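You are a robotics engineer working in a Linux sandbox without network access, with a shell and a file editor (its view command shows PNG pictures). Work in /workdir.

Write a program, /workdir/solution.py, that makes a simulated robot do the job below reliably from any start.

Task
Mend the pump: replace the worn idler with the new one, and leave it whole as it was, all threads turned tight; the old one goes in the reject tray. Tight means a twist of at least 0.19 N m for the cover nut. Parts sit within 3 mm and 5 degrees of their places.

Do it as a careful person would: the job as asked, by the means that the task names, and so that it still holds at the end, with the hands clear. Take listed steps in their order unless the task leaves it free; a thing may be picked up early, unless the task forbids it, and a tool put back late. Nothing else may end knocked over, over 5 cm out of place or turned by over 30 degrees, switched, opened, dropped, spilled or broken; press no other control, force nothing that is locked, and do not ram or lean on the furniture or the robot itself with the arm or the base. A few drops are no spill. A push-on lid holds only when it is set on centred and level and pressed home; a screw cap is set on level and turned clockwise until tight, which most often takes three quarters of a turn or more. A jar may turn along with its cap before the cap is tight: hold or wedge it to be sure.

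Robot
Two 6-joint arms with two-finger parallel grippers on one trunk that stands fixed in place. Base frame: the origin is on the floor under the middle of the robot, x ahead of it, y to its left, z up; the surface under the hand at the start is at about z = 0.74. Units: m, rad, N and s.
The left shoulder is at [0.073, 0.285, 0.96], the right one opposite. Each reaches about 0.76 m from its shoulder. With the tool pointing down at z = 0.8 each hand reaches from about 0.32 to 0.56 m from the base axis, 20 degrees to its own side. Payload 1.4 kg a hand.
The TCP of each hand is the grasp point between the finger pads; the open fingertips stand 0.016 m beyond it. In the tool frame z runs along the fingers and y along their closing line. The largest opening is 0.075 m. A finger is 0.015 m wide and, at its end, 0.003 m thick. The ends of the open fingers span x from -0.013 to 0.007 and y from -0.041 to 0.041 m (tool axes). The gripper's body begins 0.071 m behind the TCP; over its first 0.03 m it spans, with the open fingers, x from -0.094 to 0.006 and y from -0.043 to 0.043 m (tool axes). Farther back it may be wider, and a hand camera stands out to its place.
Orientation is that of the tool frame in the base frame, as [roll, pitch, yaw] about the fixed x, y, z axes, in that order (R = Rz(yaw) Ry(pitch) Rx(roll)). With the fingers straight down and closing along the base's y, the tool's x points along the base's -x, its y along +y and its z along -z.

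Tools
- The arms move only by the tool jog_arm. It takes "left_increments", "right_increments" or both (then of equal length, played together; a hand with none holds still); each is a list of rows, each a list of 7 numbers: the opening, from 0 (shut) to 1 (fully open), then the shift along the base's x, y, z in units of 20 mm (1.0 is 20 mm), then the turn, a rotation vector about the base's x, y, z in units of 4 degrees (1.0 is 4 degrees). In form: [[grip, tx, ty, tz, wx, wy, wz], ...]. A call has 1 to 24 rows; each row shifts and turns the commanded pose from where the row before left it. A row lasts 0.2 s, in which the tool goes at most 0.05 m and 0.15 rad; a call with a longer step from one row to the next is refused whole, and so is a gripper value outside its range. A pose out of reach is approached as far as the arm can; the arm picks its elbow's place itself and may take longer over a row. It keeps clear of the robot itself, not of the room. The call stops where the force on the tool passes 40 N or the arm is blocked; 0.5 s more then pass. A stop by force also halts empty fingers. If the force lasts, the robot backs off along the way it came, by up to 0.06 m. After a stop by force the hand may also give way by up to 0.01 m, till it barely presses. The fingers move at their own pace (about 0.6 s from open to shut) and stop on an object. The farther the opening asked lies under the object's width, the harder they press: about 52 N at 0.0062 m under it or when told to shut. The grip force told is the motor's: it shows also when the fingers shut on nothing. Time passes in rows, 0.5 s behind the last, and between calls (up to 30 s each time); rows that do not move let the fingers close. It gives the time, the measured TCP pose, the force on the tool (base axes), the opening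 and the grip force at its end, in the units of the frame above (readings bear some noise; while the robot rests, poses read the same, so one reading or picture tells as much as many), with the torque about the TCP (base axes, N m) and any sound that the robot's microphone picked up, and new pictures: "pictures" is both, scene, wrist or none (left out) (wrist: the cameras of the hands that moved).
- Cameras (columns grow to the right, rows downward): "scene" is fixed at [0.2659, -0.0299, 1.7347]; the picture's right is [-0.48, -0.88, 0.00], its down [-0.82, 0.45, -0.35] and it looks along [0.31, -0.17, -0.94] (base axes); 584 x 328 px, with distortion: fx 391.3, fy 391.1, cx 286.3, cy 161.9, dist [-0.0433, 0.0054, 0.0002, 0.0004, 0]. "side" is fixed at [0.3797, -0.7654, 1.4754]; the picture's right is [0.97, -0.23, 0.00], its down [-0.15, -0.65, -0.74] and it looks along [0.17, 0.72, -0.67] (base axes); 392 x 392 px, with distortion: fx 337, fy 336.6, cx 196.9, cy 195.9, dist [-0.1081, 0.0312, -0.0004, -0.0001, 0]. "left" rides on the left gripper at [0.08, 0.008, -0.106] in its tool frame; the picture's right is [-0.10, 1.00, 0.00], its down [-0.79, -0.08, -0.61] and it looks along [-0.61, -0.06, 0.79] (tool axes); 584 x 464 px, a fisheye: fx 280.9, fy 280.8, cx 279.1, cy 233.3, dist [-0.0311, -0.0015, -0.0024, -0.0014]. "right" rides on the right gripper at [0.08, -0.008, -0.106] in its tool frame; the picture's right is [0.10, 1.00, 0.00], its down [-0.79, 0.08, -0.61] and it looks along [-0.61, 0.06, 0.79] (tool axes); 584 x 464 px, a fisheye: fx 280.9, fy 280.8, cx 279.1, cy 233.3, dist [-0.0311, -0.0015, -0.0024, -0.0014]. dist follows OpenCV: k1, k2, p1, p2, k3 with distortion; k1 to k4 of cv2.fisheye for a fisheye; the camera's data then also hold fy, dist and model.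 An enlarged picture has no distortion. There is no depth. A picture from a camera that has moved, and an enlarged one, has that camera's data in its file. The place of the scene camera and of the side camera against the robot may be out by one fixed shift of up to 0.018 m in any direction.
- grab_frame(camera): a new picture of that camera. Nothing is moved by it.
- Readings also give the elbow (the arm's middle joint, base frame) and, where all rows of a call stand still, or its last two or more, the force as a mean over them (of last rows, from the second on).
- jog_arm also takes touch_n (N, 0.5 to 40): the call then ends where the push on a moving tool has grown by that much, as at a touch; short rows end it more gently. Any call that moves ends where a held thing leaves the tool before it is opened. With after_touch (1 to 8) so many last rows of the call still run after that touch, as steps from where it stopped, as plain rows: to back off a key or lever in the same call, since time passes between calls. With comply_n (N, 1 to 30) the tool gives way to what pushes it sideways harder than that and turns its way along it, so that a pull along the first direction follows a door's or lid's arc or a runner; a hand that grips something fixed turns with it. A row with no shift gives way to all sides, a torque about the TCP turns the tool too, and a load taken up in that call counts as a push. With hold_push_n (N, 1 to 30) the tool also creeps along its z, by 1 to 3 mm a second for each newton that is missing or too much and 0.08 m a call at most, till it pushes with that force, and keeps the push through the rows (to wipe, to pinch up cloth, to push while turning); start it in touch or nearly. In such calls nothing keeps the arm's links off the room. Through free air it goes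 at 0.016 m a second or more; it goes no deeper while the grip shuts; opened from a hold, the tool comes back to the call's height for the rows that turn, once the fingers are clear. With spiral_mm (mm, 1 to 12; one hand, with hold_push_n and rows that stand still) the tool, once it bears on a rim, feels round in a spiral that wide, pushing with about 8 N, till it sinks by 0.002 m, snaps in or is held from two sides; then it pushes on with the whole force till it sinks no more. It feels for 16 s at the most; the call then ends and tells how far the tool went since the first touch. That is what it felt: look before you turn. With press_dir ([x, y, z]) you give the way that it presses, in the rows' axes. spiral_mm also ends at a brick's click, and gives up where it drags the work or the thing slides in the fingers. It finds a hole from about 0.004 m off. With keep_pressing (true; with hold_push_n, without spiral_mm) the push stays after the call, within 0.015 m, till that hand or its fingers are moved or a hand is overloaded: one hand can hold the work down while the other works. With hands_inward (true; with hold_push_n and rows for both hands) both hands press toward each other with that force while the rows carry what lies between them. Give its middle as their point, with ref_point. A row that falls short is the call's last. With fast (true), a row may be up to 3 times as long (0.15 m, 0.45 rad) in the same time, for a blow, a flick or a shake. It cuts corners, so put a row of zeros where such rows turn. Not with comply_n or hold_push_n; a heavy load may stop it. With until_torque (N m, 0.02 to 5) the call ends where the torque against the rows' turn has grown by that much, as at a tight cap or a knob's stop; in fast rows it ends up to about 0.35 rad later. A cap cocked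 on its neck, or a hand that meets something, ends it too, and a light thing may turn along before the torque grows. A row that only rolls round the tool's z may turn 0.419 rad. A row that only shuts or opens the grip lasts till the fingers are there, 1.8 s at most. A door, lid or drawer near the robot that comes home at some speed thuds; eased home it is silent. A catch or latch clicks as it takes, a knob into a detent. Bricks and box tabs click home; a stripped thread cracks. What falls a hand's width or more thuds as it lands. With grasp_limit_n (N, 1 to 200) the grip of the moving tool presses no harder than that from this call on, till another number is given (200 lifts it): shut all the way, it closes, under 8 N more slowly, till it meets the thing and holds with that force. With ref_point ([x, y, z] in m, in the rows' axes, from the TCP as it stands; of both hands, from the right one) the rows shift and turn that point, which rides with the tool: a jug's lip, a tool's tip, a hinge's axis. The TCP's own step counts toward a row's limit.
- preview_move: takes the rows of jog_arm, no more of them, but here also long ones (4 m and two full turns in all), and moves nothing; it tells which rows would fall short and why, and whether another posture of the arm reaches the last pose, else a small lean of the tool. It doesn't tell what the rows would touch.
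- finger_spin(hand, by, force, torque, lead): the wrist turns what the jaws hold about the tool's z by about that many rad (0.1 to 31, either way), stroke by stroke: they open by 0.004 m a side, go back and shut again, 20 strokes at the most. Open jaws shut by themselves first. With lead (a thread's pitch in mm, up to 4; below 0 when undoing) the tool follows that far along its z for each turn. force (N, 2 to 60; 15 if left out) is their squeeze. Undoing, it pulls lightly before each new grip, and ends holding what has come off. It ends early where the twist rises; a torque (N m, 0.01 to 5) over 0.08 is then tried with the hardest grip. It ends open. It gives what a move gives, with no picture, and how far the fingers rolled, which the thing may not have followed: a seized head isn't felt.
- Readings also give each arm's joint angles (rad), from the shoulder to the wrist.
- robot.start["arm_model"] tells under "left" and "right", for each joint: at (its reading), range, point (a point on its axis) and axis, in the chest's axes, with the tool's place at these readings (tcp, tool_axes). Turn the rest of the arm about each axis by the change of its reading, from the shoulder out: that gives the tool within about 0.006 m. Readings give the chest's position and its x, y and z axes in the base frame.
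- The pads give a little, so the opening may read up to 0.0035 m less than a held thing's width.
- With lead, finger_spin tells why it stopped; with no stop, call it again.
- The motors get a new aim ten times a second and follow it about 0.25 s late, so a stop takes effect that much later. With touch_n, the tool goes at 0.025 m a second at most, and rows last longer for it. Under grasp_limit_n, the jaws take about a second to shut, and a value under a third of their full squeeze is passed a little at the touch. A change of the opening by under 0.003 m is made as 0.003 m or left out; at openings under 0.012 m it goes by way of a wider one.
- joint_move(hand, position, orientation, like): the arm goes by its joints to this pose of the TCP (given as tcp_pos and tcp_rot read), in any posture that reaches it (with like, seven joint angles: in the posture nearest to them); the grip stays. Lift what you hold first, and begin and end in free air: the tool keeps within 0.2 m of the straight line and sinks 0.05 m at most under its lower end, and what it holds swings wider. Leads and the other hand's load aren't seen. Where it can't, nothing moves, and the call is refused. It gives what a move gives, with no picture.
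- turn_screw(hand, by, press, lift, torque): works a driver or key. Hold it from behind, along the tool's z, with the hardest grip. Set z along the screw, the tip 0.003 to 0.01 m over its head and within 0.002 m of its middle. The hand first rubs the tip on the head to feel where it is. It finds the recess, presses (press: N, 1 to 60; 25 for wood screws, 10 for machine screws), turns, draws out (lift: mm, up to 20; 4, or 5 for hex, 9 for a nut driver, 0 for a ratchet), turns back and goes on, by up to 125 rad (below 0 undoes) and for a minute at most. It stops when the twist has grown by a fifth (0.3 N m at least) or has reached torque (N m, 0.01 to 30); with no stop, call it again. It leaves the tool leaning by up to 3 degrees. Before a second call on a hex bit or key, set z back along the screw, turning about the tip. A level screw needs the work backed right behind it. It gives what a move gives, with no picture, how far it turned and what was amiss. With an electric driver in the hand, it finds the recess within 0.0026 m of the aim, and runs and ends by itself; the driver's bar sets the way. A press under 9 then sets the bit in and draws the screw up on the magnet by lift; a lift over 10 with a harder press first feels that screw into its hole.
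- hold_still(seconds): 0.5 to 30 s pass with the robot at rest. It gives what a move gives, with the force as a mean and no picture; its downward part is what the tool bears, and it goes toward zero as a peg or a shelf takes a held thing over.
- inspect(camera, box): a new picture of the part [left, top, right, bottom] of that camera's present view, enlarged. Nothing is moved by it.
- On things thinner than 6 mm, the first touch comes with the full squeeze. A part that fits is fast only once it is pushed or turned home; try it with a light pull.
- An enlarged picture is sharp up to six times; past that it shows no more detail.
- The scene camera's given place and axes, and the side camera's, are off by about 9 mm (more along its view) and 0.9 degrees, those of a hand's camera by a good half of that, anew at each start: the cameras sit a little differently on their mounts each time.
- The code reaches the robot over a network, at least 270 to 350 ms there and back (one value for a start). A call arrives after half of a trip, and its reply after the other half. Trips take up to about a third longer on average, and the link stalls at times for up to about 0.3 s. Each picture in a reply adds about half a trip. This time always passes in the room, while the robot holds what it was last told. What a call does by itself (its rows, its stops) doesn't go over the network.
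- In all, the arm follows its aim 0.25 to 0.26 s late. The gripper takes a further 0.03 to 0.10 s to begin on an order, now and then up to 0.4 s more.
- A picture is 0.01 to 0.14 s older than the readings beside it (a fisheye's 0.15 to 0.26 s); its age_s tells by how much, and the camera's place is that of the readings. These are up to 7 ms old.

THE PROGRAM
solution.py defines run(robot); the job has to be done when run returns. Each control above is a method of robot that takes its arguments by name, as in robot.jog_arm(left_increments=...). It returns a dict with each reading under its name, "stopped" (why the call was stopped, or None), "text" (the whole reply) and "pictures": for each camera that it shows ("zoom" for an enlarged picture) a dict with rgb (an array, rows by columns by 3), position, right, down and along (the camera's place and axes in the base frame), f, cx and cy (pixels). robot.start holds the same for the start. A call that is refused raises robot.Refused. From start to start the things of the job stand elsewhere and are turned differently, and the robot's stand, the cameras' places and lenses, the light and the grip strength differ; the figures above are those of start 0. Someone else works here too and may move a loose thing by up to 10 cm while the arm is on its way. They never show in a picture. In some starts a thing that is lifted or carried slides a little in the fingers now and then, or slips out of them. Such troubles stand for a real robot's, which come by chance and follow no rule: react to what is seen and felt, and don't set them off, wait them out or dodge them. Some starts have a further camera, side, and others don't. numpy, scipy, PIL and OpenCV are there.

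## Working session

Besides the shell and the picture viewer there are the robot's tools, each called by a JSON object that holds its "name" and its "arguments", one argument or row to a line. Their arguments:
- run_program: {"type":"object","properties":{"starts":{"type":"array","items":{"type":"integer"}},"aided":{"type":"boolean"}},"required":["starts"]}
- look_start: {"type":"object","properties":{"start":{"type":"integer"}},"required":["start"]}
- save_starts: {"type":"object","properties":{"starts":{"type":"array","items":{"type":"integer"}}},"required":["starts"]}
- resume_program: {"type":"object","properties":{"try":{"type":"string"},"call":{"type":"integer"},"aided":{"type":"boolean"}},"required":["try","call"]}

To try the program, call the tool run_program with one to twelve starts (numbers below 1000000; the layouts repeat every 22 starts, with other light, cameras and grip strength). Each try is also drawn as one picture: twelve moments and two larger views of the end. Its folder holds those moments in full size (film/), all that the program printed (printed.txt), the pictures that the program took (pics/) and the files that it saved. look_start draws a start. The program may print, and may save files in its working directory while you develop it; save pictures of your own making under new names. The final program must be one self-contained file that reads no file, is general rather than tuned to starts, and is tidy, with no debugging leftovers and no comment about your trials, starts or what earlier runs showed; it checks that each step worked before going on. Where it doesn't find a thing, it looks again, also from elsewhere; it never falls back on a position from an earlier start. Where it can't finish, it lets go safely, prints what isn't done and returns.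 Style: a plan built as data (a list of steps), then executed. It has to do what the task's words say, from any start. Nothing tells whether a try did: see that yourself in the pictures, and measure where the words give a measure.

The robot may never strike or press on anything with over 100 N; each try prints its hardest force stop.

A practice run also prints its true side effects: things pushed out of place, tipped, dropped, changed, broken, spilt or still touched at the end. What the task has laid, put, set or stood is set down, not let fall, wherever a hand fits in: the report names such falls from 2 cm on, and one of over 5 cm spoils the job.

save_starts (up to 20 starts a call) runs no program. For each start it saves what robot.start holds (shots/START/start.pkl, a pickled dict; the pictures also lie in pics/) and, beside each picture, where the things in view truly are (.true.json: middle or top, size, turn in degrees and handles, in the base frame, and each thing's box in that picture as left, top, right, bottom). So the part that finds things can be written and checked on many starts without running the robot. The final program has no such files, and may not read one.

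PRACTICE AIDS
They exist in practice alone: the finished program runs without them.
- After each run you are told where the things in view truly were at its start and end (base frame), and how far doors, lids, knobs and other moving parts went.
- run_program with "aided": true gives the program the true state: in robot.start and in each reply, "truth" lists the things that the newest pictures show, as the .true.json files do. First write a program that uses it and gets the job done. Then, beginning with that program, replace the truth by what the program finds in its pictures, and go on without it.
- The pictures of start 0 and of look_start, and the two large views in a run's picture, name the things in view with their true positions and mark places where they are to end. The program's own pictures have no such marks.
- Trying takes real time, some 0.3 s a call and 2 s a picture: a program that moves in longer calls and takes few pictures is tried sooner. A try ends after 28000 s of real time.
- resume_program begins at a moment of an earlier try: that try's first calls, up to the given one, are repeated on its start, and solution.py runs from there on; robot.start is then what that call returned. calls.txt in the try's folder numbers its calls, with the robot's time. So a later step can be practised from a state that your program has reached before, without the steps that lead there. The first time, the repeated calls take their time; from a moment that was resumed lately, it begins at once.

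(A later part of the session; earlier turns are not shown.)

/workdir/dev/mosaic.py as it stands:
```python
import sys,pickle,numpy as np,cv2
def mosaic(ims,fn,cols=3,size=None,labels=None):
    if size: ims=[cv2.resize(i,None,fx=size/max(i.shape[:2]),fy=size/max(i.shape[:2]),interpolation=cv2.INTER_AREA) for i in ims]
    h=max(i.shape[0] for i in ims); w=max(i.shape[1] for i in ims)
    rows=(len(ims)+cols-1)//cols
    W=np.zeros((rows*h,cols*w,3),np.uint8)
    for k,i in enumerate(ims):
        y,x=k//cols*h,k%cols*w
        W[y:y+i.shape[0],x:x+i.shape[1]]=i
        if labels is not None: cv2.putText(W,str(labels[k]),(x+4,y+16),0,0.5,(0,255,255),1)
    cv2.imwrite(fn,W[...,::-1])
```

```bash
cd /workdir && cut -c1-190 runs/041_start108/log.txt | grep -v '^ *#' | awk 'NR<60 || /overlook|hunt|FOUND|examine/' | head -130
```

```text
===== 7 discard ('worn idler',) #424 t0 cpu0
ASTRAY worn idler state 424
> find(worn idler) #424 t0
  > overlook([ -71.   -188.32  204.26] yaw-51.8 lean3.2) #424 t0
    see #427 0.78/516 jump [ 6.3  -2.24 -1.64] r[0.94 0.59 0.24] tool [ -67.31 -186.95  206.87] yaw-51.2 lean1.0
  = overlook([ -71.   -188.32  204.26] yaw-51.8 lean3.2) -> .
  examine #429 worn idler False 0.12/22 0.16/27 guess [18.  0. 24.] -> 
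  examine #430 worn idler False 0.22/36 0.24/39 guess [-210.12   54.39    0.  ] -> 
  examine #431 worn idler False 0.18/32 0.19/33 guess [-158.52    9.99    0.  ] -> 
  examine #432 worn idler False 0.12/19 0.21/36 guess [-310.92  -23.61    0.  ] -> 
  > hunt(worn idler, .) #432 t865.6
    any_way_up #433 [-170.6    34.61   19.5 ] 0.74/133 like 0.70 [-175.08   42.52   23.35] r[86.49 29.39  5.55] tilt91
  = hunt(worn idler, .) -> True
FOUND 433 [-175.08   42.52   23.35] r[ 81.33 -71.29  94.67] tilt91 base [546.84  17.87 758.87]
TRUTH [('idler', [0.605, -0.212, 0.76], 0), ('worn idler', [0.545, 0.018, 0.761], 90)]
> fetch(worn idler, .) #433 t865.6
  > park(worn idler) #433 t865.6
    = any_grip(worn idler) -> grip w13 o33 [ 6.48 -1.69 36.51] r[ -15.14 -117.93   -8.97] tilt119
    > take(worn idler, grip w13 o33 [ 6.48 -1.69 36.51] r[ -15.14 -117.93   -8.97] tilt119) #433 t865.6
      examine #436 worn idler True 0.75/130 guess [-175.08   42.52   23.35] -> [-175.63   47.1    26.27] r[ 82.16 -71.33  94.04] tilt92
      > steer(worn idler, ., 0.0030) #436 t882.2
        examine #438 worn idler True 0.78/135 guess [-175.63   47.1    26.27] -> [-174.68   46.45   26.96] r[ 82.04 -71.07  94.13] tilt92
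      > steer(worn idler, ., 0.0012) #438 t886.0
        any_way_up #440 [-167.22   28.45   26.37] 0.00/0 like 0.00 
        examine #440 worn idler True 0.66/101 guess [-174.68   46.45   26.96] -> [-174.27   46.33   26.21] r[ 81.31 -70.42  94.9 ] tilt91
        any_way_up #442 [-166.78   28.32   25.94] 0.00/0 like 0.00 
        examine #442 worn idler True 0.52/85 guess [-174.27   46.33   26.21] -> [-174.8    47.24   24.73] r[ 79.35 -67.83  97.47] tilt88
        any_way_up #444 [-167.11   29.34   25.51] 0.00/0 like 0.00 
        examine #444 worn idler False 0.33/48 guess [-174.8    47.24   24.73] -> 
Setback: the worn idler is not where it was.
ASTRAY worn idler state 444
> find(worn idler) #444 t908.2
  > overlook([  0.   0. 170.] yaw28.4 lean0.0) #444 t908.2
    see #447 0.87/785 jump [-2.02  1.09 -2.86] r[-0.81  0.24 -0.11] tool [ -3.26  -2.72 168.99] yaw28.4 lean1.1
  = overlook([  0.   0. 170.] yaw28.4 lean0.0) -> .
  examine #449 worn idler False 0.27/32 0.24/30 guess [  -2.2  -126.38    0.  ] -> 
  examine #450 worn idler False 0.10/13 0.10/12 guess [ -21.4  -111.98    0.  ] -> 
  examine #451 worn idler False 0.21/37 0.29/51 guess [  66.2  -335.18    0.  ] -> 
  > hunt(worn idler, .) #451 t921.0
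    any_way_up #452 [-244.89  169.79   19.5 ] 0.00/0 like 0.00 
    any_way_up #453 [-174.8    47.24   19.5 ] 0.00/0 like 0.00 
    any_way_up #454 [-174.8   -72.76   19.5 ] 0.00/0 like 0.00 
    any_way_up #455 [-294.8    47.24   19.5 ] 0.00/0 like 0.00 
    any_way_up #456 [-54.8   47.24  19.5 ] 0.00/0 like 0.00 
    any_way_up #457 [-174.8   167.24   19.5 ] 0.00/0 like 0.00 
    any_way_up #458 [-294.8   -72.76   19.5 ] 0.00/0 like 0.00 
    any_way_up #459 [-54.8  -72.76  19.5 ] 0.00/0 like 0.00 
    any_way_up #460 [-294.8   167.24   19.5 ] 0.00/0 like 0.00 
    any_way_up #461 [-54.8  167.24  19.5 ] 0.00/0 like 0.00 
    any_way_up #462 [-174.8  -192.76   19.5 ] 0.00/0 like 0.00 
    any_way_up #463 [65.2  47.24 19.5 ] 0.00/0 like 0.00 
    any_way_up #464 [ -54.8  -192.76   19.5 ] 0.00/0 like 0.00 
    any_way_up #465 [ 65.2  -72.76  19.5 ] 0.00/0 like 0.00 
    any_way_up #466 [  65.2  -192.76   19.5 ] 0.00/0 like 0.00 
  = hunt(worn idler, .) -> False
  > overlook([  0.   0. 170.] yaw-171.6 lean0.0) #466 t921.0
    see #470 0.84/785 jump [-2.44 -0.96  1.65] r[-0.41 -0.38  0.19] tool [ -1.48  -2.25 171.25] yaw-170.0 lean0.9
  = overlook([  0.   0. 170.] yaw-171.6 lean0.0) -> .
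  examine #472 worn idler False 0.24/42 0.25/44 guess [-77.8  303.22   0.  ] -> 
  examine #473 worn idler False 0.23/42 0.28/51 guess [153.8  380.02   0.  ] -> 
  examine #474 worn idler False 0.12/20 0.10/16 guess [131.   -38.78   0.  ] -> 
  > hunt(worn idler, .) #474 t1040.6
  = hunt(worn idler, .) -> False
  > overlook([  60.92 -125.81  201.23] yaw-74.7 lean2.1) #484 t1040.6
  = overlook([  60.92 -125.81  201.23] yaw-74.7 lean2.1) -> .
  examine #489 worn idler False 0.14/22 0.14/23 guess [ -97.   -137.18    0.  ] -> 
  examine #490 worn idler False 0.09/12 0.08/11 guess [132.2  -36.38   0.  ] -> 
  examine #491 worn idler False 0.00/0 0.00/0 guess [-77.8  304.42   0.  ] -> 
  > hunt(worn idler, .) #491 t1130.5
  = hunt(worn idler, .) -> False
  > overlook([ 242.09 -124.74  200.83] yaw-104.7 lean2.2) #502 t1130.5
  = overlook([ 242.09 -124.74  200.83] yaw-104.7 lean2.2) -> .
  examine #507 worn idler False 0.25/43 0.25/44 guess [ -89.8  -137.18    0.  ] -> 
  examine #508 worn idler False 0.11/11 0.17/17 guess [176.6  167.62   0.  ] -> 
  examine #509 worn idler False 0.33/54 0.29/51 guess [-197.8    52.42    0.  ] -> 
  > hunt(worn idler, .) #509 t1226.9
  = hunt(worn idler, .) -> False
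  > overlook([ -95.45 -217.31  200.19] yaw-44.7 lean2.3) #514 t1226.9
  = overlook([ -95.45 -217.31  200.19] yaw-44.7 lean2.3) -> .
  examine #519 worn idler False 0.10/19 0.14/28 guess [ -52.6  -330.38    0.  ] -> 
  examine #520 worn idler False 0.08/16 0.10/20 guess [ -91.   -329.18    0.  ] -> 
  examine #521 worn idler False 0.13/19 0.20/32 guess [-310.6   -25.58    0.  ] -> 
  > hunt(worn idler, .) #521 t1282.0
  = hunt(worn idler, .) -> False
  > overlook([ 151.43 -113.35  201.21] yaw-89.7 lean2.1) #533 t1282.0
  = overlook([ 151.43 -113.35  201.21] yaw-89.7 lean2.1) -> .
  examine #538 worn idler False 0.22/25 0.19/23 guess [-52.6  -49.58   0.  ] -> 
  examine #539 worn idler False 0.16/27 0.17/28 guess [ -94.6  -135.98    0.  ] -> 
  examine #540 worn idler False 0.14/25 0.15/27 guess [-164.2    16.42    0.  ] -> 
  > hunt(worn idler, .) #540 t1389.2
  = hunt(worn idler, .) -> False
  > overlook([ -23.29 -161.27  200.88] yaw-59.7 lean2.2) #550 t1389.2
  = overlook([ -23.29 -161.27  200.88] yaw-59.7 lean2.2) -> .
  examine #555 worn idler False 0.19/34 0.23/40 guess [-153.4    14.02    0.  ] -> 
  examine #556 worn idler False 0.19/30 0.25/40 guess [-206.2    44.02    0.  ] -> 
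  examine #557 worn idler False 0.24/43 0.36/63 guess [-172.6    34.42    0.  ] -> 
  > hunt(worn idler, .) #557 t1479.4
  = hunt(worn idler, .) -> True
FOUND 558 [-175.62   44.87   22.4 ] r[ 89.35 -65.91 101.88] tilt91 base [552.2   12.55 760.43]
      examine #561 worn idler True 0.75/133 guess [-175.62   44.87   22.4 ] -> [-180.67   45.59   26.1 ] r[ 90.08 -65.66 101.15] tilt91
        examine #563 worn idler True 0.77/137 guess [-180.67   45.59   26.1 ] -> [-179.01   47.02   26.13] r[ 89.98 -65.35 101.27] tilt91
        examine #565 worn idler True 0.74/130 guess [-179.01   47.02   26.13] -> [-179.38   47.47   25.43] r[ 89.24 -64.38 102.44] tilt90
        examine #567 worn idler True 0.70/119 guess [-179.38   47.47   25.43] -> [-179.24   47.66   25.21] r[ 90.33 -63.69 103.2 ] tilt90
        examine #569 worn idler True 0.76/127 guess [-179.24   47.66   25.21] -> [-179.72   48.06   25.11] r[ 90.83 -63.54 103.27] tilt90
      examine #579 worn idler True 0.60/96 0.59/94 guess [-171.98 -185.09    6.68] -> [-172.73 -186.43    5.23] r[ 0.    0.   77.11] tilt0
    examine #582 worn idler True 0.66/118 0.67/119 guess [-172.73 -186.43    5.23] -> [-172.69 -184.52    3.93] r[ 0.    0.   76.84] tilt0
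      examine #584 worn idler True 0.73/130 0.72/128 guess [-172.69 -184.52    3.93] -> [-172.3  -183.63    3.01] r[ 0.    0.   76.87] tilt0
      examine #586 worn idler True 0.63/106 0.66/110 guess [-172.3  -183.63    3.01] -> [-172.22 -183.35    2.09] r[ 0.    0.   76.58] tilt0
examine #592 tray True 0.66/144 0.87/191 guess [-265.94   20.51    0.02] -> [-278.13   26.38    3.87] r[0.   0.   3.63] tilt0
  examine #599 worn idler True 0.81/144 0.61/109 guess [-279.31   23.      8.44] -> [-276.49   14.11   12.5 ] r[ 0.    0.   78.83] tilt0
```

```bash
cd /workdir && python3 dev/show.py 041_start108 4 400 433 440 442 444 448 453 518 558; sed -n '/#514/,/#533/p' runs/041_start108/log.txt | cut -c1-150
```

```text
    any_way_up #514 [  65.2  -192.76   19.5 ] 0.00/0 like 0.00 
  = hunt(worn idler, .) -> False
  > overlook([ -95.45 -217.31  200.19] yaw-44.7 lean2.3) #514 t1226.9
    see #517 0.78/652 jump [ 1.04 -1.84 -1.31] r[0.42 0.13 0.27] tool [ -96.81 -217.52  200.32] yaw-43.8 lean1.4
  = overlook([ -95.45 -217.31  200.19] yaw-44.7 lean2.3) -> .
  examine #519 worn idler False 0.10/19 0.14/28 guess [ -52.6  -330.38    0.  ] -> 
  examine #520 worn idler False 0.08/16 0.10/20 guess [ -91.   -329.18    0.  ] -> 
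  examine #521 worn idler False 0.13/19 0.20/32 guess [-310.6   -25.58    0.  ] -> 
  > hunt(worn idler, .) #521 t1282.0
    any_way_up #522 [-166.54   21.75   19.5 ] 0.00/0 like 0.00 
    any_way_up #523 [-174.8    47.24   19.5 ] 0.00/0 like 0.00 
    any_way_up #524 [-174.8   -72.76   19.5 ] 0.00/0 like 0.00 
    any_way_up #525 [-54.8   47.24  19.5 ] 0.00/0 like 0.00 
    any_way_up #526 [-294.8   -72.76   19.5 ] 0.00/0 like 0.00 
    any_way_up #527 [-54.8  -72.76  19.5 ] 0.00/0 like 0.00 
    any_way_up #528 [-174.8  -192.76   19.5 ] 0.00/0 like 0.00 
    any_way_up #529 [65.2  47.24 19.5 ] 0.00/0 like 0.00 
    any_way_up #530 [-294.8  -192.76   19.5 ] 0.00/0 like 0.00 
    any_way_up #531 [ -54.8  -192.76   19.5 ] 0.00/0 like 0.00 
    any_way_up #532 [ 65.2  -72.76  19.5 ] 0.00/0 like 0.00 
    any_way_up #533 [  65.2  -192.76   19.5 ] 0.00/0 like 0.00 
```

View /workdir/dev/m1.png

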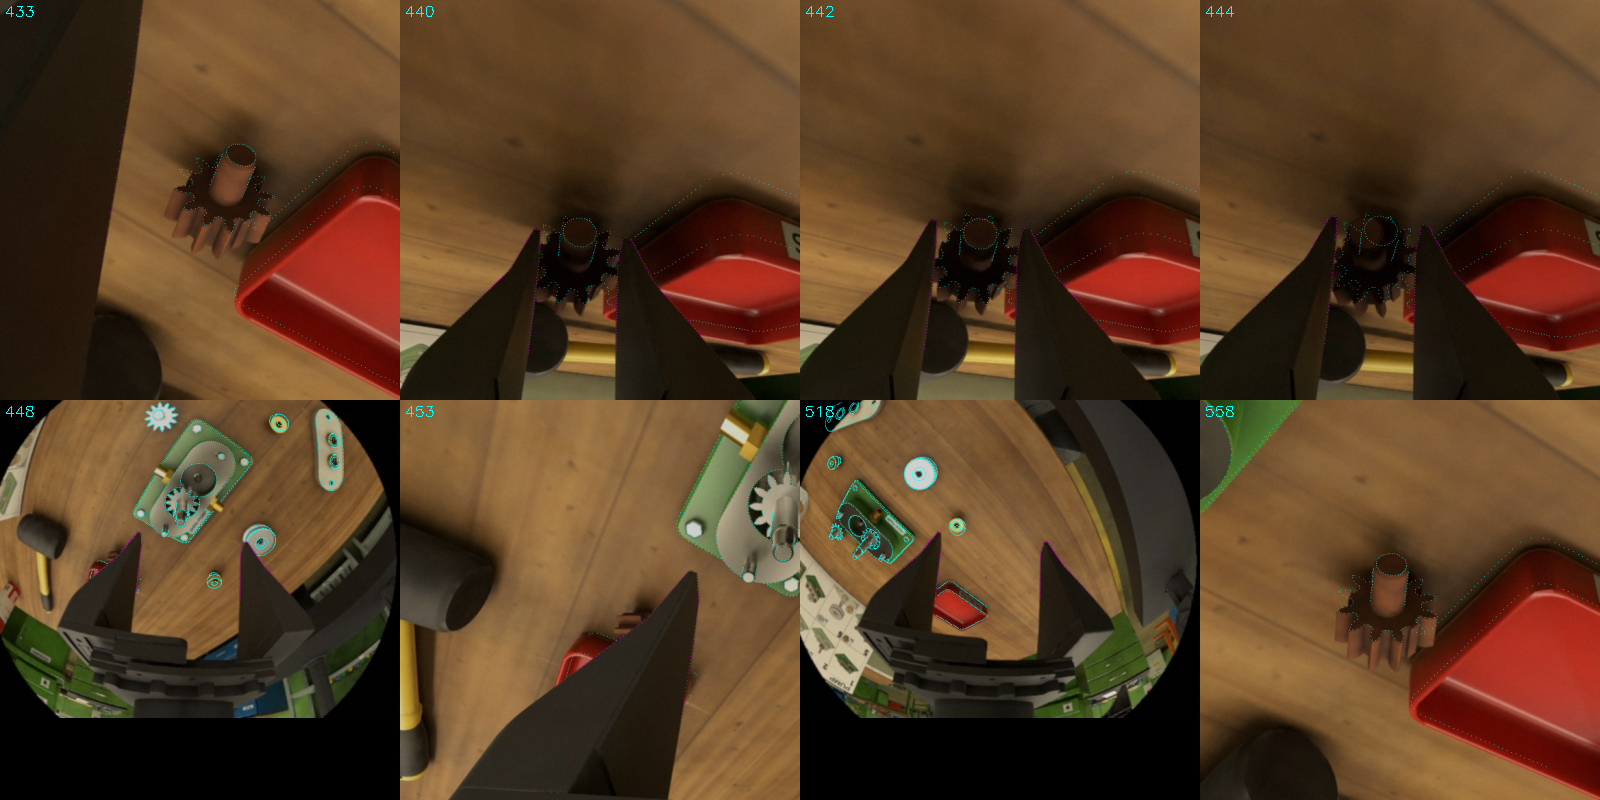

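```bash
cd /workdir && cp -r src src_v41 && cat src/a_geometry.py src/b_shapes.py
```

```text
"""Mends the pump: takes it apart, swaps the worn idler for the new one and builds it up again.

The right arm does the work. All poses are kept in the pump's frame: its origin lies on the bench under the pump's
middle, x runs from the driving gear to the idler and z up. The hand's camera finds each thing by its edges.
"""
from contextlib import suppress
from copy import copy
from itertools import product

import cv2
import numpy as np
from scipy.spatial.transform import Rotation

MM = 1e-3
DEG = np.pi / 180
TURN = 2 * np.pi
HERE = np.eye(4)
inv = np.linalg.inv
norm = np.linalg.norm


class Trouble(Exception):
    """A step did not work out, and may be tried again."""


class Hopeless(Exception):
    """The job cannot be finished."""


# ---------------------------------------------------------------- geometry

def rot(vector):
    return cv2.Rodrigues(np.array(vector, float))[0]


def rvec(matrix):
    return Rotation.from_matrix(matrix[:3, :3]).as_rotvec()


def pose(rotation=np.eye(3), place=(0, 0, 0)):
    out = np.eye(4)
    out[:3, :3], out[:3, 3] = rotation, place
    return out


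def at(x=0.0, y=0.0, z=0.0, yaw=0.0):
    """An upright pose, given in millimetres and radians."""
    return pose(rot([0, 0, yaw]), np.array([x, y, z]) * MM)


def apply(frame, points):
    return points @ frame[:3, :3].T + frame[:3, 3]


def gap(here, there):
    """The shift and the turn that lead from one pose to another, in their common axes."""
    return np.concatenate([there[:3, 3] - here[:3, 3], rvec(there[:3, :3] @ here[:3, :3].T)])


def moved(frame, step):
    return pose(rot(step[3:]) @ frame[:3, :3], frame[:3, 3] + step[:3])


def raised(frame, height):
    return pose(frame[:3, :3], frame[:3, 3] + [0, 0, height])


def withdrawn(tool, distance):
    """The tool's pose after it has gone up between the planes of its pads."""
    up = np.array([0, 0, 1]) - tool[:3, 1] * tool[2, 1]
    return pose(tool[:3, :3], tool[:3, 3] + up / up[2] * distance)


def swing(start, end):
    """The least turn that takes one direction to another."""
    axis = np.cross(start, end)
    return rot(axis * np.arctan2(norm(axis), np.dot(start, end)) / max(norm(axis), 1e-12))


def yaw_of(frame):
    return np.arctan2(frame[1, 0] - frame[0, 1] * np.sign(frame[2, 2]),
                      frame[0, 0] + frame[1, 1] * np.sign(frame[2, 2]))


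def tilt_of(frame):
    return np.arccos(np.clip(frame[2, 2], -1, 1))


def wrap(angle, period=TURN):
    return (angle + period / 2) % period - period / 2


# ---------------------------------------------------------------- shapes (millimetres)

def line(corners, z=None, step=2.0, closed=False):
    """Points and directions along a polyline, at the height z if its corners are plane."""
    corners = np.array(corners, float)
    if z is not None:
        corners = np.c_[corners, np.full(len(corners), z)]
    out = []
    for a, b in zip(corners if closed else corners[:-1], np.roll(corners, -1, 0)):
        n = max(1, round(norm(b - a) / step))
        share = (np.arange(n)[:, None] + 1) / (n + 1)
        out.append(np.c_[a + share * (b - a), np.tile((b - a) / norm(b - a), (n, 1))])
    return np.vstack(out)


def ring(x, radius, z, step=1.5):
    n = round(TURN * radius / step)
    c, s = np.cos(np.arange(n) * TURN / n), np.sin(np.arange(n) * TURN / n)
    return np.c_[x + radius * c, radius * s, np.full(n, z), -s, c, np.zeros(n)]


def oval(half_x, half_y, radius, z, step=2.5):
    """The outline of a rectangle with round corners."""
    a, b = half_x - radius, half_y - radius
    arcs = ring(0, radius, z, step)
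    arcs[:, :2] += np.where(arcs[:, :2] < 0, -1, 1) * [a, b]
    sides = [line([(-a, s * half_y), (a, s * half_y)], z, step) for s in (1, -1) if a > 1]
    sides += [line([(s * half_x, -b), (s * half_x, b)], z, step) for s in (1, -1) if b > 1]
    return np.vstack([arcs] + sides)


def hexagon(x, y, radius, z):
    angles = (30 + 60 * np.arange(6)) * DEG
    return line(np.c_[x + radius * np.cos(angles), y + radius * np.sin(angles)], z, closed=True)


TOOTH = TURN / 12
FLANK = np.array([(13.9, 1.72), (15.5, 2.04), (17.3, 2.05), (19.2, 1.15), (20.8, 0.2)])


def teeth(z):
    tooth = np.vstack([FLANK * [1, -1], FLANK[::-1]])
    return line(np.vstack([tooth @ rot([0, 0, k * TOOTH])[:2, :2].T for k in range(12)]), z, closed=True)


def between(edges, low, high):
    """The part of some edges that lies between two values of x."""
    return edges[(edges[:, 0] > low) & (edges[:, 0] < high)]


def post(x, radius, low, high):
    return x, 0, radius, radius, radius, low, high


class Shape:
    """A rigid thing as its visible edges, the blocks that it fills, and the round posts that show an outline.

    A block is (x, y, half length, half width, corner radius, bottom, top). The shape looks the same after a turn
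    by `period`, which is zero for a round one."""

    def __init__(self, edges, blocks, posts=(), period=TURN):
        edges = np.vstack(edges)
        self.points, self.directions = edges[:, :3] * MM, edges[:, 3:]
        self.blocks = np.array([*blocks, *posts], float) * MM
        self.posts = np.array(posts, float).reshape(-1, 7) * MM
        self.period = period
        b = self.blocks
        self.low = np.r_[(b[:, :2] - b[:, 2:4]).min(0), b[:, 5].min()]
        self.high = np.r_[(b[:, :2] + b[:, 2:4]).max(0), b[:, 6].max()]
        self.middle = (self.low + self.high) / 2

    def outline(self, eye):
        """Edge points and their directions as seen from a point in the shape's frame."""
        points, directions = [self.points], [self.directions]
        for x, y, radius, _, _, low, high in self.posts:
            heights = np.arange(low + MM, high - 0.5 * MM, 1.5 * MM)
            away = eye[:2] - [x, y]
            if norm(away) > max(2 * radius, 0.25 * abs(eye[2] - high)):
                for side in (1, -1):
                    a = np.arctan2(away[1], away[0]) + side * np.arccos(radius / norm(away))
                    points.append(np.c_[np.tile([x + radius * np.cos(a), y + radius * np.sin(a)],
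                                                (len(heights), 1)), heights])
                    directions.append(np.tile([0.0, 0.0, 1.0], (len(heights), 1)))
        return np.vstack(points), np.vstack(directions)

    def holds(self, points, margin):
        """Which points lie inside the shape, widened by a margin."""
        inside = np.zeros(len(points), bool)
        near = np.flatnonzero(((points > self.low - margin) & (points < self.high + margin)).all(1))
        p = points[near]
        for x, y, half_x, half_y, radius, low, high in self.blocks if len(near) else ():
            dx = np.maximum(abs(p[:, 0] - x) - half_x + radius, 0)
            dy = np.maximum(abs(p[:, 1] - y) - half_y + radius, 0)
            inside[near] |= (np.hypot(dx, dy) < radius + margin) & (p[:, 2] > low) & (p[:, 2] < high)
        return inside

    def hull(self):
        """Points round the shape's bottom and top."""
        rims = [oval(*block[2:5] / MM, z / MM, 6)[:, :3] * MM + [*block[:2], 0]
                for block in self.blocks for z in block[5:]]
        return np.vstack(rims)

    def core(self):
        """Points well within the shape's outline."""
        return self.middle + 0.6 * (self.hull() - self.middle)

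    def heights(self, place):
        """How high the lowest and the highest point lie at a pose."""
        heights = apply(place, self.hull())[:, 2]
        return heights.min(), heights.max()


class Housing(Shape):
    """The pump's body, which is hollow where the idler goes."""

    def holds(self, points, margin):
        inside = super().holds(points, margin)
        x, y, z = points[inside].T / MM
        inside[inside] = (np.hypot(x - AXLE_X, y) > BORE - margin / MM) | (z < FLOOR_Z)
        return inside


class Idler(Shape):
    """A gear with a stub on top. Its ridges and its underside count only where it is seen from the side or below."""

    def __init__(self):
        super().__init__([teeth(17.9), ring(0, 6, 40.2, 1)], [post(0, 20.5, 0, 17.5)], [post(0, 6.95, 18, 39)], TOOTH)
        ridges = [line(np.array([(20.8, 0, 0), (20.8, 0, 18)]) @ rot([0, 0, k * TOOTH])) for k in range(12)]
        self.side = np.vstack([teeth(0), ring(0, 5, 0, 1), *ridges])

    def outline(self, eye):
        points, directions = super().outline(eye)
        if eye[2] > 0.5 * norm(eye):
            return points, directions
        return np.vstack([points, self.side[:, :3] * MM]), np.vstack([directions, self.side[:, 3:]])

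    def holds(self, points, margin):
        inside = super().holds(points, margin)
        x, y, _ = points[inside].T / MM
        radius, angle = np.hypot(x, y), wrap(np.arctan2(y, x), TOOTH)
        inside[inside] = abs(radius * angle) < np.interp(radius, *FLANK.T, left=np.inf) + margin / MM
        return inside


class Hand(Shape):
    """The gripper at a given opening, in the tool frame."""

    OUTLINE = np.array([(5, 17.5, -35), (4.85, 7.63, -10.9), (5, 2.8, 16), (5, 0.07, 16), (-7.44, 0, 16),
                        (-33.6, 0.82, -15)])

    def __init__(self, opening):
        self.half = opening / 2 / MM
        edges = [line((self.OUTLINE + [0, self.half, 0]) * [1, side, 1], step=1.2) for side in (1, -1)]
        super().__init__(edges, [(-44, 0, 50, 90, 1, -100, 16)])

    @staticmethod
    def finger(z):
        """A finger's back edge and its thickness at a height."""
        return -7.5 + 0.85 * (z - 16), np.interp(z, [-71, -35, -10.9, 16], [34, 17.5, 7.6, 2.8])

    def holds(self, points, margin):
        """Which points the hand hides."""
        x, y, z = points.T / MM
        y, (back, thickness), blur = abs(y) - self.half, self.finger(z), 0.8
        finger = ((z < 16 + blur) & (z > -71) & (x < 5 + blur) & (x > back - blur)
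                  & (y > -blur) & (y < thickness + blur))
        return finger | ((z < -60) & (z > -100) & (x < 8) & (x > -95) & (y < 50))

    def hull(self):
        """Points on the fingers, under the gripper's body, round the camera and under the wrist."""
        points = []
        for z in np.arange(16, -71, -4.5):
            back, thickness = self.finger(z)
            points += [(x, side * (self.half + y), z) for x in np.linspace(back, 5, int(2.5 - back / 6))
                       for y in (0, thickness) for side in (1, -1)]
        points += [(x, y, -67) for x in range(-96, 10, 7) for y in range(-45, 46, 9)]
        points += [(80 + x, y - 8, z) for x in range(-24, 25, 8) for y in range(-24, 25, 8) for z in (-90, -130)]
        points += [(x - 44, y, -138) for x in range(-99, 100, 11) for y in range(-99, 100, 11)
                   if 45 < np.hypot(x, y) < 100]
        return np.array(points, float) * MM


def closing(wide, narrow):
    """The points that the hand passes as it goes from one opening to another."""
    return np.vstack([Hand(opening).hull() for opening in np.linspace(wide, narrow, 4)])


STUD_X, AXLE_X, BORE = 58, 18, 21.76
FLOOR_Z, DECK_Z, COVER_TOP_Z, STUD_TOP_Z, PULLEY_Z, SHAFT_TOP_Z = 24, 42, 56, 63, 82, 99.4

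BASE = Housing(
    [oval(85.1, 50.1, 10.5, 9.7), oval(83.1, 48.1, 8.5, 12), oval(71.5, 28.6, 28.6, 42.1),
     line([(-62.1, -46.65), (-15.9, -46.65), (-15.9, -35.35), (-62.1, -35.35)], 12, closed=True),
     between(ring(AXLE_X, BORE, 42.1), 1, 50), between(ring(-AXLE_X, BORE, 42.1), -50, -1),
     ring(STUD_X, 3, STUD_TOP_Z, 1), ring(-STUD_X, 3, STUD_TOP_Z, 1),
     ring(-AXLE_X, 7, 81.1), ring(-AXLE_X, 3.8, SHAFT_TOP_Z, 1)]
    + [hexagon(a * 72, b * 38, 5.55, 16.6) for a in (1, -1) for b in (1, -1)],
    [(0, 0, 85, 50, 10, 0, 9.7), (0, 0, 83, 48, 8, 0, 11.8), (0, 0, 72, 29, 29, 0, 41.8),
     (0, 0, 6.5, 51, 1, 20, 35), (0, 0, 10, 37, 1, 16, 38)]
    + [(a * 72, b * 38, 4.8, 4.8, 4.8, 0, 16.4) for a in (1, -1) for b in (1, -1)]
    + [post(x, 3.85, 41, 51) for x in (STUD_X, -STUD_X)],
    [post(-AXLE_X, 7, DECK_Z, 81), post(-AXLE_X, 5, 81, 98.5)] + [post(x, 3.85, 50, 62) for x in (STUD_X, -STUD_X)])
DRIVE = Shape([teeth(17.9)], [post(0, 14, 0, 17.5)])
PORTS = np.array([(0, side * y, 27) for side in (1, -1) for y in (34, 46)]) * MM
KEY = np.array([(x, y, z) for x in (5.2, 5.8, 6.4) for y in np.linspace(-1.6, 1.6, 9) for z in range(61, 70)]) * MM
COVER = Shape(
    [oval(72.1, 29.1, 29.1, 13)] + [ring(x, 5.27, 14.1) for x in (STUD_X, -STUD_X)]
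    + [ring(x, radius, 21.1) for x in (AXLE_X, -AXLE_X) for radius in (11.39, 7.8)],
    [(0, 0, 72, 29, 29, 0, 12.8)], [post(x, 12, 14, 20.5) for x in (AXLE_X, -AXLE_X)], period=TURN / 2)
BUSHES = np.array([(x, 0, 18) for x in (AXLE_X, -AXLE_X)]) * MM
NUT = Shape([ring(0, 12.3, 21, 1), ring(0, 5, 21, 0.8), ring(0, 12.45, 11, 1), ring(0, 7.75, 0, 1), ring(0, 5, 0, 0.8)],
            [post(0, 12.2, 11.1, 20.95)], [post(0, 12.8, 11.4, 20.3), post(0, 8.05, 0.05, 11.2)], period=0)
PULLEY = Shape(
    [ring(0, 25.6, 15.1), ring(0, 26, 13.7), ring(0, 26, 3.1), ring(0, 10.87, 16),
     between(ring(0, 5.64, 16, 1), -6, 4.6)],
    [post(0, 25.5, 13.5, 15), post(0, 25.5, 0, 3), post(0, 18, 0, 15.5)], period=0)
KEYWAY = Shape([between(ring(0, 5, 16, 0.5), -6, 4.3), line([(4.6, -2.1), (7, -2.1), (7, 2.1), (4.6, 2.1)], 16, 0.25)],
               [post(0, 18, 0, 15.5)])
IDLER = Idler()
TRAY = Shape([oval(63, 48, 10, 27.7), oval(63, 48, 10, 2)],
             [(0, 0, 63, 48, 10, 0, 4)] + [(s * 61, 0, 2, 44, 1, 0, 26.7) for s in (1, -1)]
             + [(0, s * 46, 59, 2, 1, 0, 26.7) for s in (1, -1)], period=TURN / 2)
TRAY_MOUTH = oval(59, 44, 7, 28, 4)[:, :3] * MM
```

```bash
cd /workdir && sed '/^class Bench/,$d' src/c_vision.py
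```

```text
# ---------------------------------------------------------------- seeing

RAY_STEPS = np.r_[0.7, 1.3, 2, 3, np.arange(4.5, 100, 2), np.arange(100, 330, 4)] * MM


def grid(span, cell, height=0.0):
    """A square of points round the origin: rows run along y, columns along x."""
    x, y = np.meshgrid(*[np.arange(-span, span + 1) * cell] * 2)
    return np.stack([x, y, np.full_like(x, height)], -1)


class View:
    """A picture with its lens. `camera` is the camera's pose as the robot gives it."""

    def __init__(self, picture):
        self.rgb = np.asarray(picture["rgb"])
        self.focal = np.array([picture["f"], picture.get("fy", picture["f"])])
        self.centre = np.array([picture["cx"], picture["cy"]])
        self.fisheye = picture["dist"] if picture.get("model") == "fisheye" else None
        axes = np.c_[picture["right"], picture["down"], picture["along"]]
        self.camera = pose(Rotation.from_matrix(axes).as_matrix(), picture["position"])
        self.size = np.array(self.rgb.shape[1::-1])
        self.blurred = {}

    def pixels(self, points):
        """Where points, given in the camera's frame, show."""
        if self.fisheye is None:
            return points[..., :2] / np.maximum(points[..., 2:], 1e-3) * self.focal + self.centre
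        r = np.maximum(norm(points[..., :2], axis=-1, keepdims=True), 1e-9)
        t = np.minimum(np.arctan2(r, points[..., 2:]), 1.5)
        bent = t * (1 + sum(k * t ** (2 * i + 2) for i, k in enumerate(self.fisheye)))
        return points[..., :2] / r * bent * self.focal + self.centre

    def shows(self, pixels, spare=0):
        """Which pixels lie within the picture, or no more than `spare` outside it."""
        return ((pixels > 3 - spare) & (pixels < self.size - 4 + spare)).all(-1)

    def smooth(self, sigma):
        if sigma not in self.blurred:
            self.blurred[sigma] = cv2.GaussianBlur(16 * np.sqrt(self.rgb.astype(np.float32) + 10), (0, 0), sigma)
        return self.blurred[sigma]

    def sample(self, pixels, sigma):
        pixels = pixels.astype(np.float32)
        return cv2.remap(self.smooth(sigma), pixels[..., 0], pixels[..., 1], cv2.INTER_CUBIC,
                         borderMode=cv2.BORDER_REPLICATE)

    def brass(self):
        """The same view, dimmed but for what is of brass."""
        red, green, blue = np.moveaxis(self.smooth(1.0), 2, 0)
        mask = ((green ** 2 > 1.24 * red * blue) & (red > green)).astype(np.uint8)
        for operation, size in (cv2.MORPH_OPEN, 3), (cv2.MORPH_CLOSE, 5):
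            mask = cv2.morphologyEx(mask, operation, np.ones((size, size)))
        view = copy(self)
        view.rgb, view.blurred = 0.2 * self.rgb + 150 * mask[..., None] + 40, {}
        return view

    def colours(self, points):
        columns, rows = np.clip(self.pixels(points), 0, self.size - 1).astype(int).T
        return self.rgb[rows, columns] + 10.0

    def from_above(self, frame, span, cell, height=0.0):
        """The picture of a level grid over the origin of `frame`."""
        pixels = self.pixels(apply(frame, grid(span, cell, height)))
        return self.sample(pixels, max(0.5, round(0.4 * cell * self.focal[0] / norm(frame[:3, 3]), 1)))

    def project(self, frame, points, directions):
        """Pixels and unit normals of edge points."""
        pixels = self.pixels(apply(frame, points))
        along = self.pixels(apply(frame, points + 0.1 * MM * directions)) - pixels
        along /= np.maximum(norm(along, axis=1, keepdims=True), 1e-9)
        return pixels, np.c_[along[:, 1], -along[:, 0]]

    def nearest_edges(self, pixels, normals, reach, sigma):
        """For each pixel, the distance along its normal to the likeliest edge, and that edge's contrast."""
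        steps = np.arange(-2.5 * reach - 2, 2.5 * reach + 2.01, 0.5)
        profile = self.sample(pixels[:, None] + normals[:, None] * steps[:, None], sigma)
        slope, steps = norm(profile[:, 2:] - profile[:, :-2], axis=2), steps[2:-2]
        before, here, after = slope[:, :-2], slope[:, 1:-1], slope[:, 2:]
        merit = ((here > before) & (here >= after)) * np.sqrt(here) * np.exp(-0.5 * (steps / reach) ** 2)
        best = np.arange(len(pixels)), merit.argmax(1)
        bend = np.minimum(before[best] - 2 * here[best] + after[best], -1e-6)
        offsets = steps[best[1]] + np.clip(0.25 * (before[best] - after[best]) / bend, -0.5, 0.5)
        return offsets, np.where(merit[best] > 0, here[best], 0)


class Match:
    """The pose of a thing in the camera's frame, with the share and the number of its edge points that were seen."""

    def __init__(self, frame, support=0.0, count=0):
        self.frame, self.support, self.count = frame, support, count


def placed(bodies, frame):
    """Bodies are pairs of a shape and its pose; this gives them in another frame."""
    return [(shape, frame @ place) for shape, place in bodies]


def edges_of(bodies, eye):
    """The edge points of bodies and their directions."""
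    outlines = [(shape.outline(apply(inv(place), eye)), place) for shape, place in bodies]
    return (np.vstack([apply(place, points) for (points, _), place in outlines]),
            np.vstack([directions @ place[:3, :3].T for (_, directions), place in outlines]))


def unhidden(points, eye, bodies):
    """Which points can be seen from `eye` past some bodies."""
    distance = norm(eye - points, axis=1)[:, None]
    share = np.minimum(RAY_STEPS * np.maximum(1, distance / 0.38), distance - 50 * MM) / distance
    rays = (points[:, None] + share[..., None] * (eye - points)[:, None]).reshape(-1, 3)
    hidden = np.zeros(len(rays), bool)
    for shape, place in bodies:
        hidden |= shape.holds(apply(inv(place), rays), -0.25 * MM)
    return ~hidden.reshape(len(points), len(RAY_STEPS)).any(1)


def in_sight(view, bodies, others, spare=0):
    """The edges of `bodies` that neither they nor `others` hide. All are in the camera's frame."""
    eye = np.zeros(3)
    points, directions = edges_of(bodies, eye)
    shown = view.shows(view.pixels(points), spare)
    shown[shown] = unhidden(points[shown], eye, [body for body in bodies if type(body[0]) is not Hand] + others)
    return points[shown], directions[shown]


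def edge_field(image):
    """Per pixel, the direction of the edge there as a doubled angle, with a length that nears one on clear edges."""
    gx, gy = (cv2.Sobel(image, -1, *order) / 8 for order in ((1, 0), (0, 1)))
    xx, yy, xy = (gx * gx).sum(2), (gy * gy).sum(2), (gx * gy).sum(2)
    return np.stack([xx - yy, 2 * xy], -1) / (np.sqrt(xx + yy)[..., None] + 2.5) ** 2


def stencil(cells, normals, size):
    """The edge field that points with these normals would leave in a picture of that size."""
    out, (x, y) = np.zeros((size[1], size[0], 2), np.float32), normals.T[:2]
    np.add.at(out, (cells[:, 1], cells[:, 0]), np.c_[x * x - y * y, 2 * x * y])
    return out


def evenly(normals):
    """Weights that give edges of each direction about the same say."""
    ways = (np.arctan2(normals[:, 1], normals[:, 0]) % np.pi * 6 / np.pi).astype(int) % 6
    weights = 1 / (np.bincount(ways)[ways] + len(ways) / 30)
    return weights / weights.mean()


def search(view, bodies, frame, reach, cell, yaws, keep=1, allowed=None):
    """The likeliest poses of a group of bodies that stands level within `reach` of the origin of `frame`.

    `frame` is in the camera's frame. The poses are given in `frame`, at places that `allowed` does not rule out."""
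    zenith = np.array([0, 0, 2.0])
    points, directions = edges_of(bodies, zenith)
    shown = unhidden(points, zenith, bodies)
    points, normals = points[shown], np.cross(directions[shown], [0, 0, 1])
    size, span = int(norm(points[:, :2], axis=1).max() / cell) + 2, int(reach / cell)
    levels = np.round(points[:, 2] / (3 * cell))
    fields = {level: edge_field(view.from_above(frame, size + span, cell, points[levels == level, 2].mean()))
              for level in set(levels)}
    scores = []
    for yaw in yaws:
        turn = rot([0, 0, yaw]).T
        cells, turned = np.round((points @ turn)[:, :2] / cell).astype(int) + size, normals @ turn
        scores.append(sum(cv2.matchTemplate(field, stencil(cells[levels == level], turned[levels == level],
                                                           [2 * size + 1] * 2), cv2.TM_CCORR)
                          for level, field in fields.items()) / len(points))
    best, which, found = np.max(scores, 0), np.argmax(scores, 0), []
    if allowed:
        best[~allowed(grid(span, cell))] = -1
    while len(found) < keep and best.max() > -1:
        row, column = np.unravel_index(best.argmax(), best.shape)
        found.append(at((column - span) * cell / MM, (row - span) * cell / MM, 0, yaws[which[row, column]]))
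        cv2.circle(best, (int(column), int(row)), size, -1, -1)
    return found


def sweep(view, bodies, others, frames, reach, cell=2, places=1, each=1, sharpen=False):
    """Slides each of the poses `frames` over the picture by up to `reach` pixels.

    Returns those that fit best: `each` of them for each of so many `places`. With `sharpen`, grain and long straight
    edges count for less."""
    span = int(reach / cell) + 1
    field = cv2.resize(edge_field(view.smooth(max(2, cell / 2.5))), None, fx=1 / cell, fy=1 / cell,
                       interpolation=cv2.INTER_AREA)
    field = cv2.GaussianBlur(field, (0, 0), 0.6) - sharpen * cv2.GaussianBlur(field, (0, 0), 3)
    field = np.pad(field, [(2 * span + 2,) * 2] * 2 + [(0, 0)])
    scores, middles, size = np.zeros((len(frames), 2 * span + 1, 2 * span + 1), np.float32), {}, 1
    for index, frame in enumerate(frames):
        points, directions = in_sight(view, placed(bodies, frame), others, reach)
        if len(points) >= 20:
            pixels, normals = view.project(HERE, points, directions)
            normals *= np.sqrt(evenly(normals))[:, None] if sharpen else 1
            cells = np.floor((pixels + 0.5) / cell).astype(int) + span + 2
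            low, high = cells.min(0), cells.max(0) + 1
            scores[index] = cv2.matchTemplate(field[low[1]:high[1] + 2 * span, low[0]:high[0] + 2 * span],
                                              stencil(cells - low, normals, high - low), cv2.TM_CCORR)
            scores[index] /= len(points) ** 0.85
            middles[index], size = points.mean(0), (high - low).min() // 4
    found = []
    for _ in range(places):
        row, column = np.unravel_index(scores.max(0).argmax(), scores.shape[1:])
        top, left = max(row - size, 0), max(column - size, 0)
        near = scores[:, top:row + size + 1, left:column + size + 1]
        for index in np.argsort(-near.max((1, 2)))[:each]:
            if index in middles and near[index].max() > 0:
                down, right = np.unravel_index(near[index].argmax(), near.shape[1:])
                shift = (np.array([left + right, top + down]) - span) * cell / view.focal
                found.append(slid(frames[index], middles[index], shift))
        near[:] = 0
    return found or frames[:1]


def slid(frame, middle, shift):
    """The pose in which a body round `middle` looks as in `frame`, but shifted in the picture's plane."""
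    aim = middle + np.r_[shift, 0] * middle[2]
    aim *= (norm(aim) / norm(middle)) ** 0.5
    turn = swing(middle, aim)
    return pose(turn, aim - turn @ middle) @ frame


def refine(view, bodies, others, frame, slack, prior=None, reaches=(5, 3, 2, 1.5, 1.2)):
    """Pulls a group of bodies onto the edges of the picture.

    `frame` is the group's pose in the camera's frame, and `slack` tells how far it may lie from `prior`: three
    shifts and three turns, in the group's own axes."""
    prior = frame if prior is None else prior
    stiffness = np.diag(0.5 / np.asarray(slack, float) ** 2)
    for stage, reach in enumerate(reaches):
        if stage % 2 == 0:
            points, directions = in_sight(view, placed(bodies, frame), others)
            points, directions = apply(inv(frame), points), directions @ frame[:3, :3]
        if len(points) < 20:
            return Match(frame)
        for _ in range(2):
            pixels, normals = view.project(frame, points, directions)
            offsets, contrast = view.nearest_edges(pixels, normals, reach, 1.6 if reach > 2 else 1.0)
            jacobian = np.stack([((view.pixels(apply(frame @ moved(HERE, 1e-5 * e), points)) - pixels)
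                                  * normals).sum(1) / 1e-5 for e in np.eye(6)], 1)
            drift, step = gap(inv(frame) @ prior, HERE), np.zeros(6)
            for _ in range(4):
                weight = contrast / (contrast + 8) / (1 + ((offsets - jacobian @ step) / (0.4 * reach)) ** 2)
                step = np.linalg.solve(jacobian.T @ (jacobian * weight[:, None]) + stiffness,
                                       jacobian.T @ (weight * offsets) - stiffness @ drift)
            frame = frame @ moved(HERE, step)
    found = (abs(offsets - jacobian @ step) < 1) & (contrast > 3)
    return Match(frame, found.mean(), found.sum())


def follow(view, bodies, others, guess, slack, reach):
    """Finds a group of bodies near a guessed pose, or up to `reach` pixels from it."""
    starts = guess, *sweep(view, bodies, others, [guess], reach)
    return best_of(refine(view, bodies, others, start, slack, guess) for start in starts)


def rummage(view, shape, others, frames, reach, slack):
    """The ways in which a shape fits a picture, of many possible poses and up to `reach` pixels from them."""
    cell = max(2, round(view.focal[0] * shape.high[0] / norm(frames[0][:3, 3]) / 13))
    body, reaches = [(shape, HERE)], (2.5 * cell, 1.7 * cell, cell, max(3, cell / 2), 2, 1.5, 1.2)
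    return [refine(view, body, others, start, slack, reaches=reaches)
            for start in sweep(view, body, [], frames, reach, cell, 6, 10, sharpen=True)]


def likeness(view, shape, others, frame):
    """The share of a shape's edges that show where they should and run as they should.

    Edges of each direction have about the same say, and hidden ones count as missing."""
    points, directions = in_sight(view, [(shape, frame)], [], np.inf)
    pixels, normals = view.project(HERE, points, directions)
    allowed = max(1, 0.3 * MM * view.focal[0] / frame[2, 3])
    offsets, across = view.nearest_edges(pixels, normals, max(1.2, allowed), 1.0)
    ends = view.sample(pixels + normals * offsets[:, None] + [[[1, -1]], [[-1, 1]]] * normals[:, ::-1] / 2, 1.0)
    found = (abs(offsets) < allowed) & (across > 3) & (norm(ends[0] - ends[1], axis=1) < across / 2)
    found &= view.shows(pixels) & unhidden(points, np.zeros(3), others)
    return np.average(found, weights=evenly(normals))


def glints(view, camera, height):
    """The places on a level where something brass shows that is no longer than two nuts."""
    span, cell = 200, 2 * MM
    red, green, blue = np.moveaxis(view.from_above(inv(camera), span, cell, height), 2, 0)
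    yellow = green ** 2 / (red * blue)
    brass = ((yellow > 1.14 * np.median(yellow)) & (red > green)).astype(np.uint8)
    _, labels, boxes, _ = cv2.connectedComponentsWithStats(cv2.medianBlur(brass, 3))
    density = cv2.GaussianBlur(np.float32((labels > 0) & (boxes[labels, 2:4].max(-1) * cell < 85 * MM)), (0, 0), 3)
    return grid(span, cell, height)[(density > 0.15) & (density == cv2.dilate(density, np.ones((7, 7))))]


def best_of(matches):
    return max(matches, key=lambda match: match.count * match.support, default=Match(HERE))


def grown(mask, cells):
    return cv2.dilate(mask.astype(np.uint8), cv2.getStructuringElement(cv2.MORPH_ELLIPSE, (2 * cells + 1,) * 2)) > 0
```

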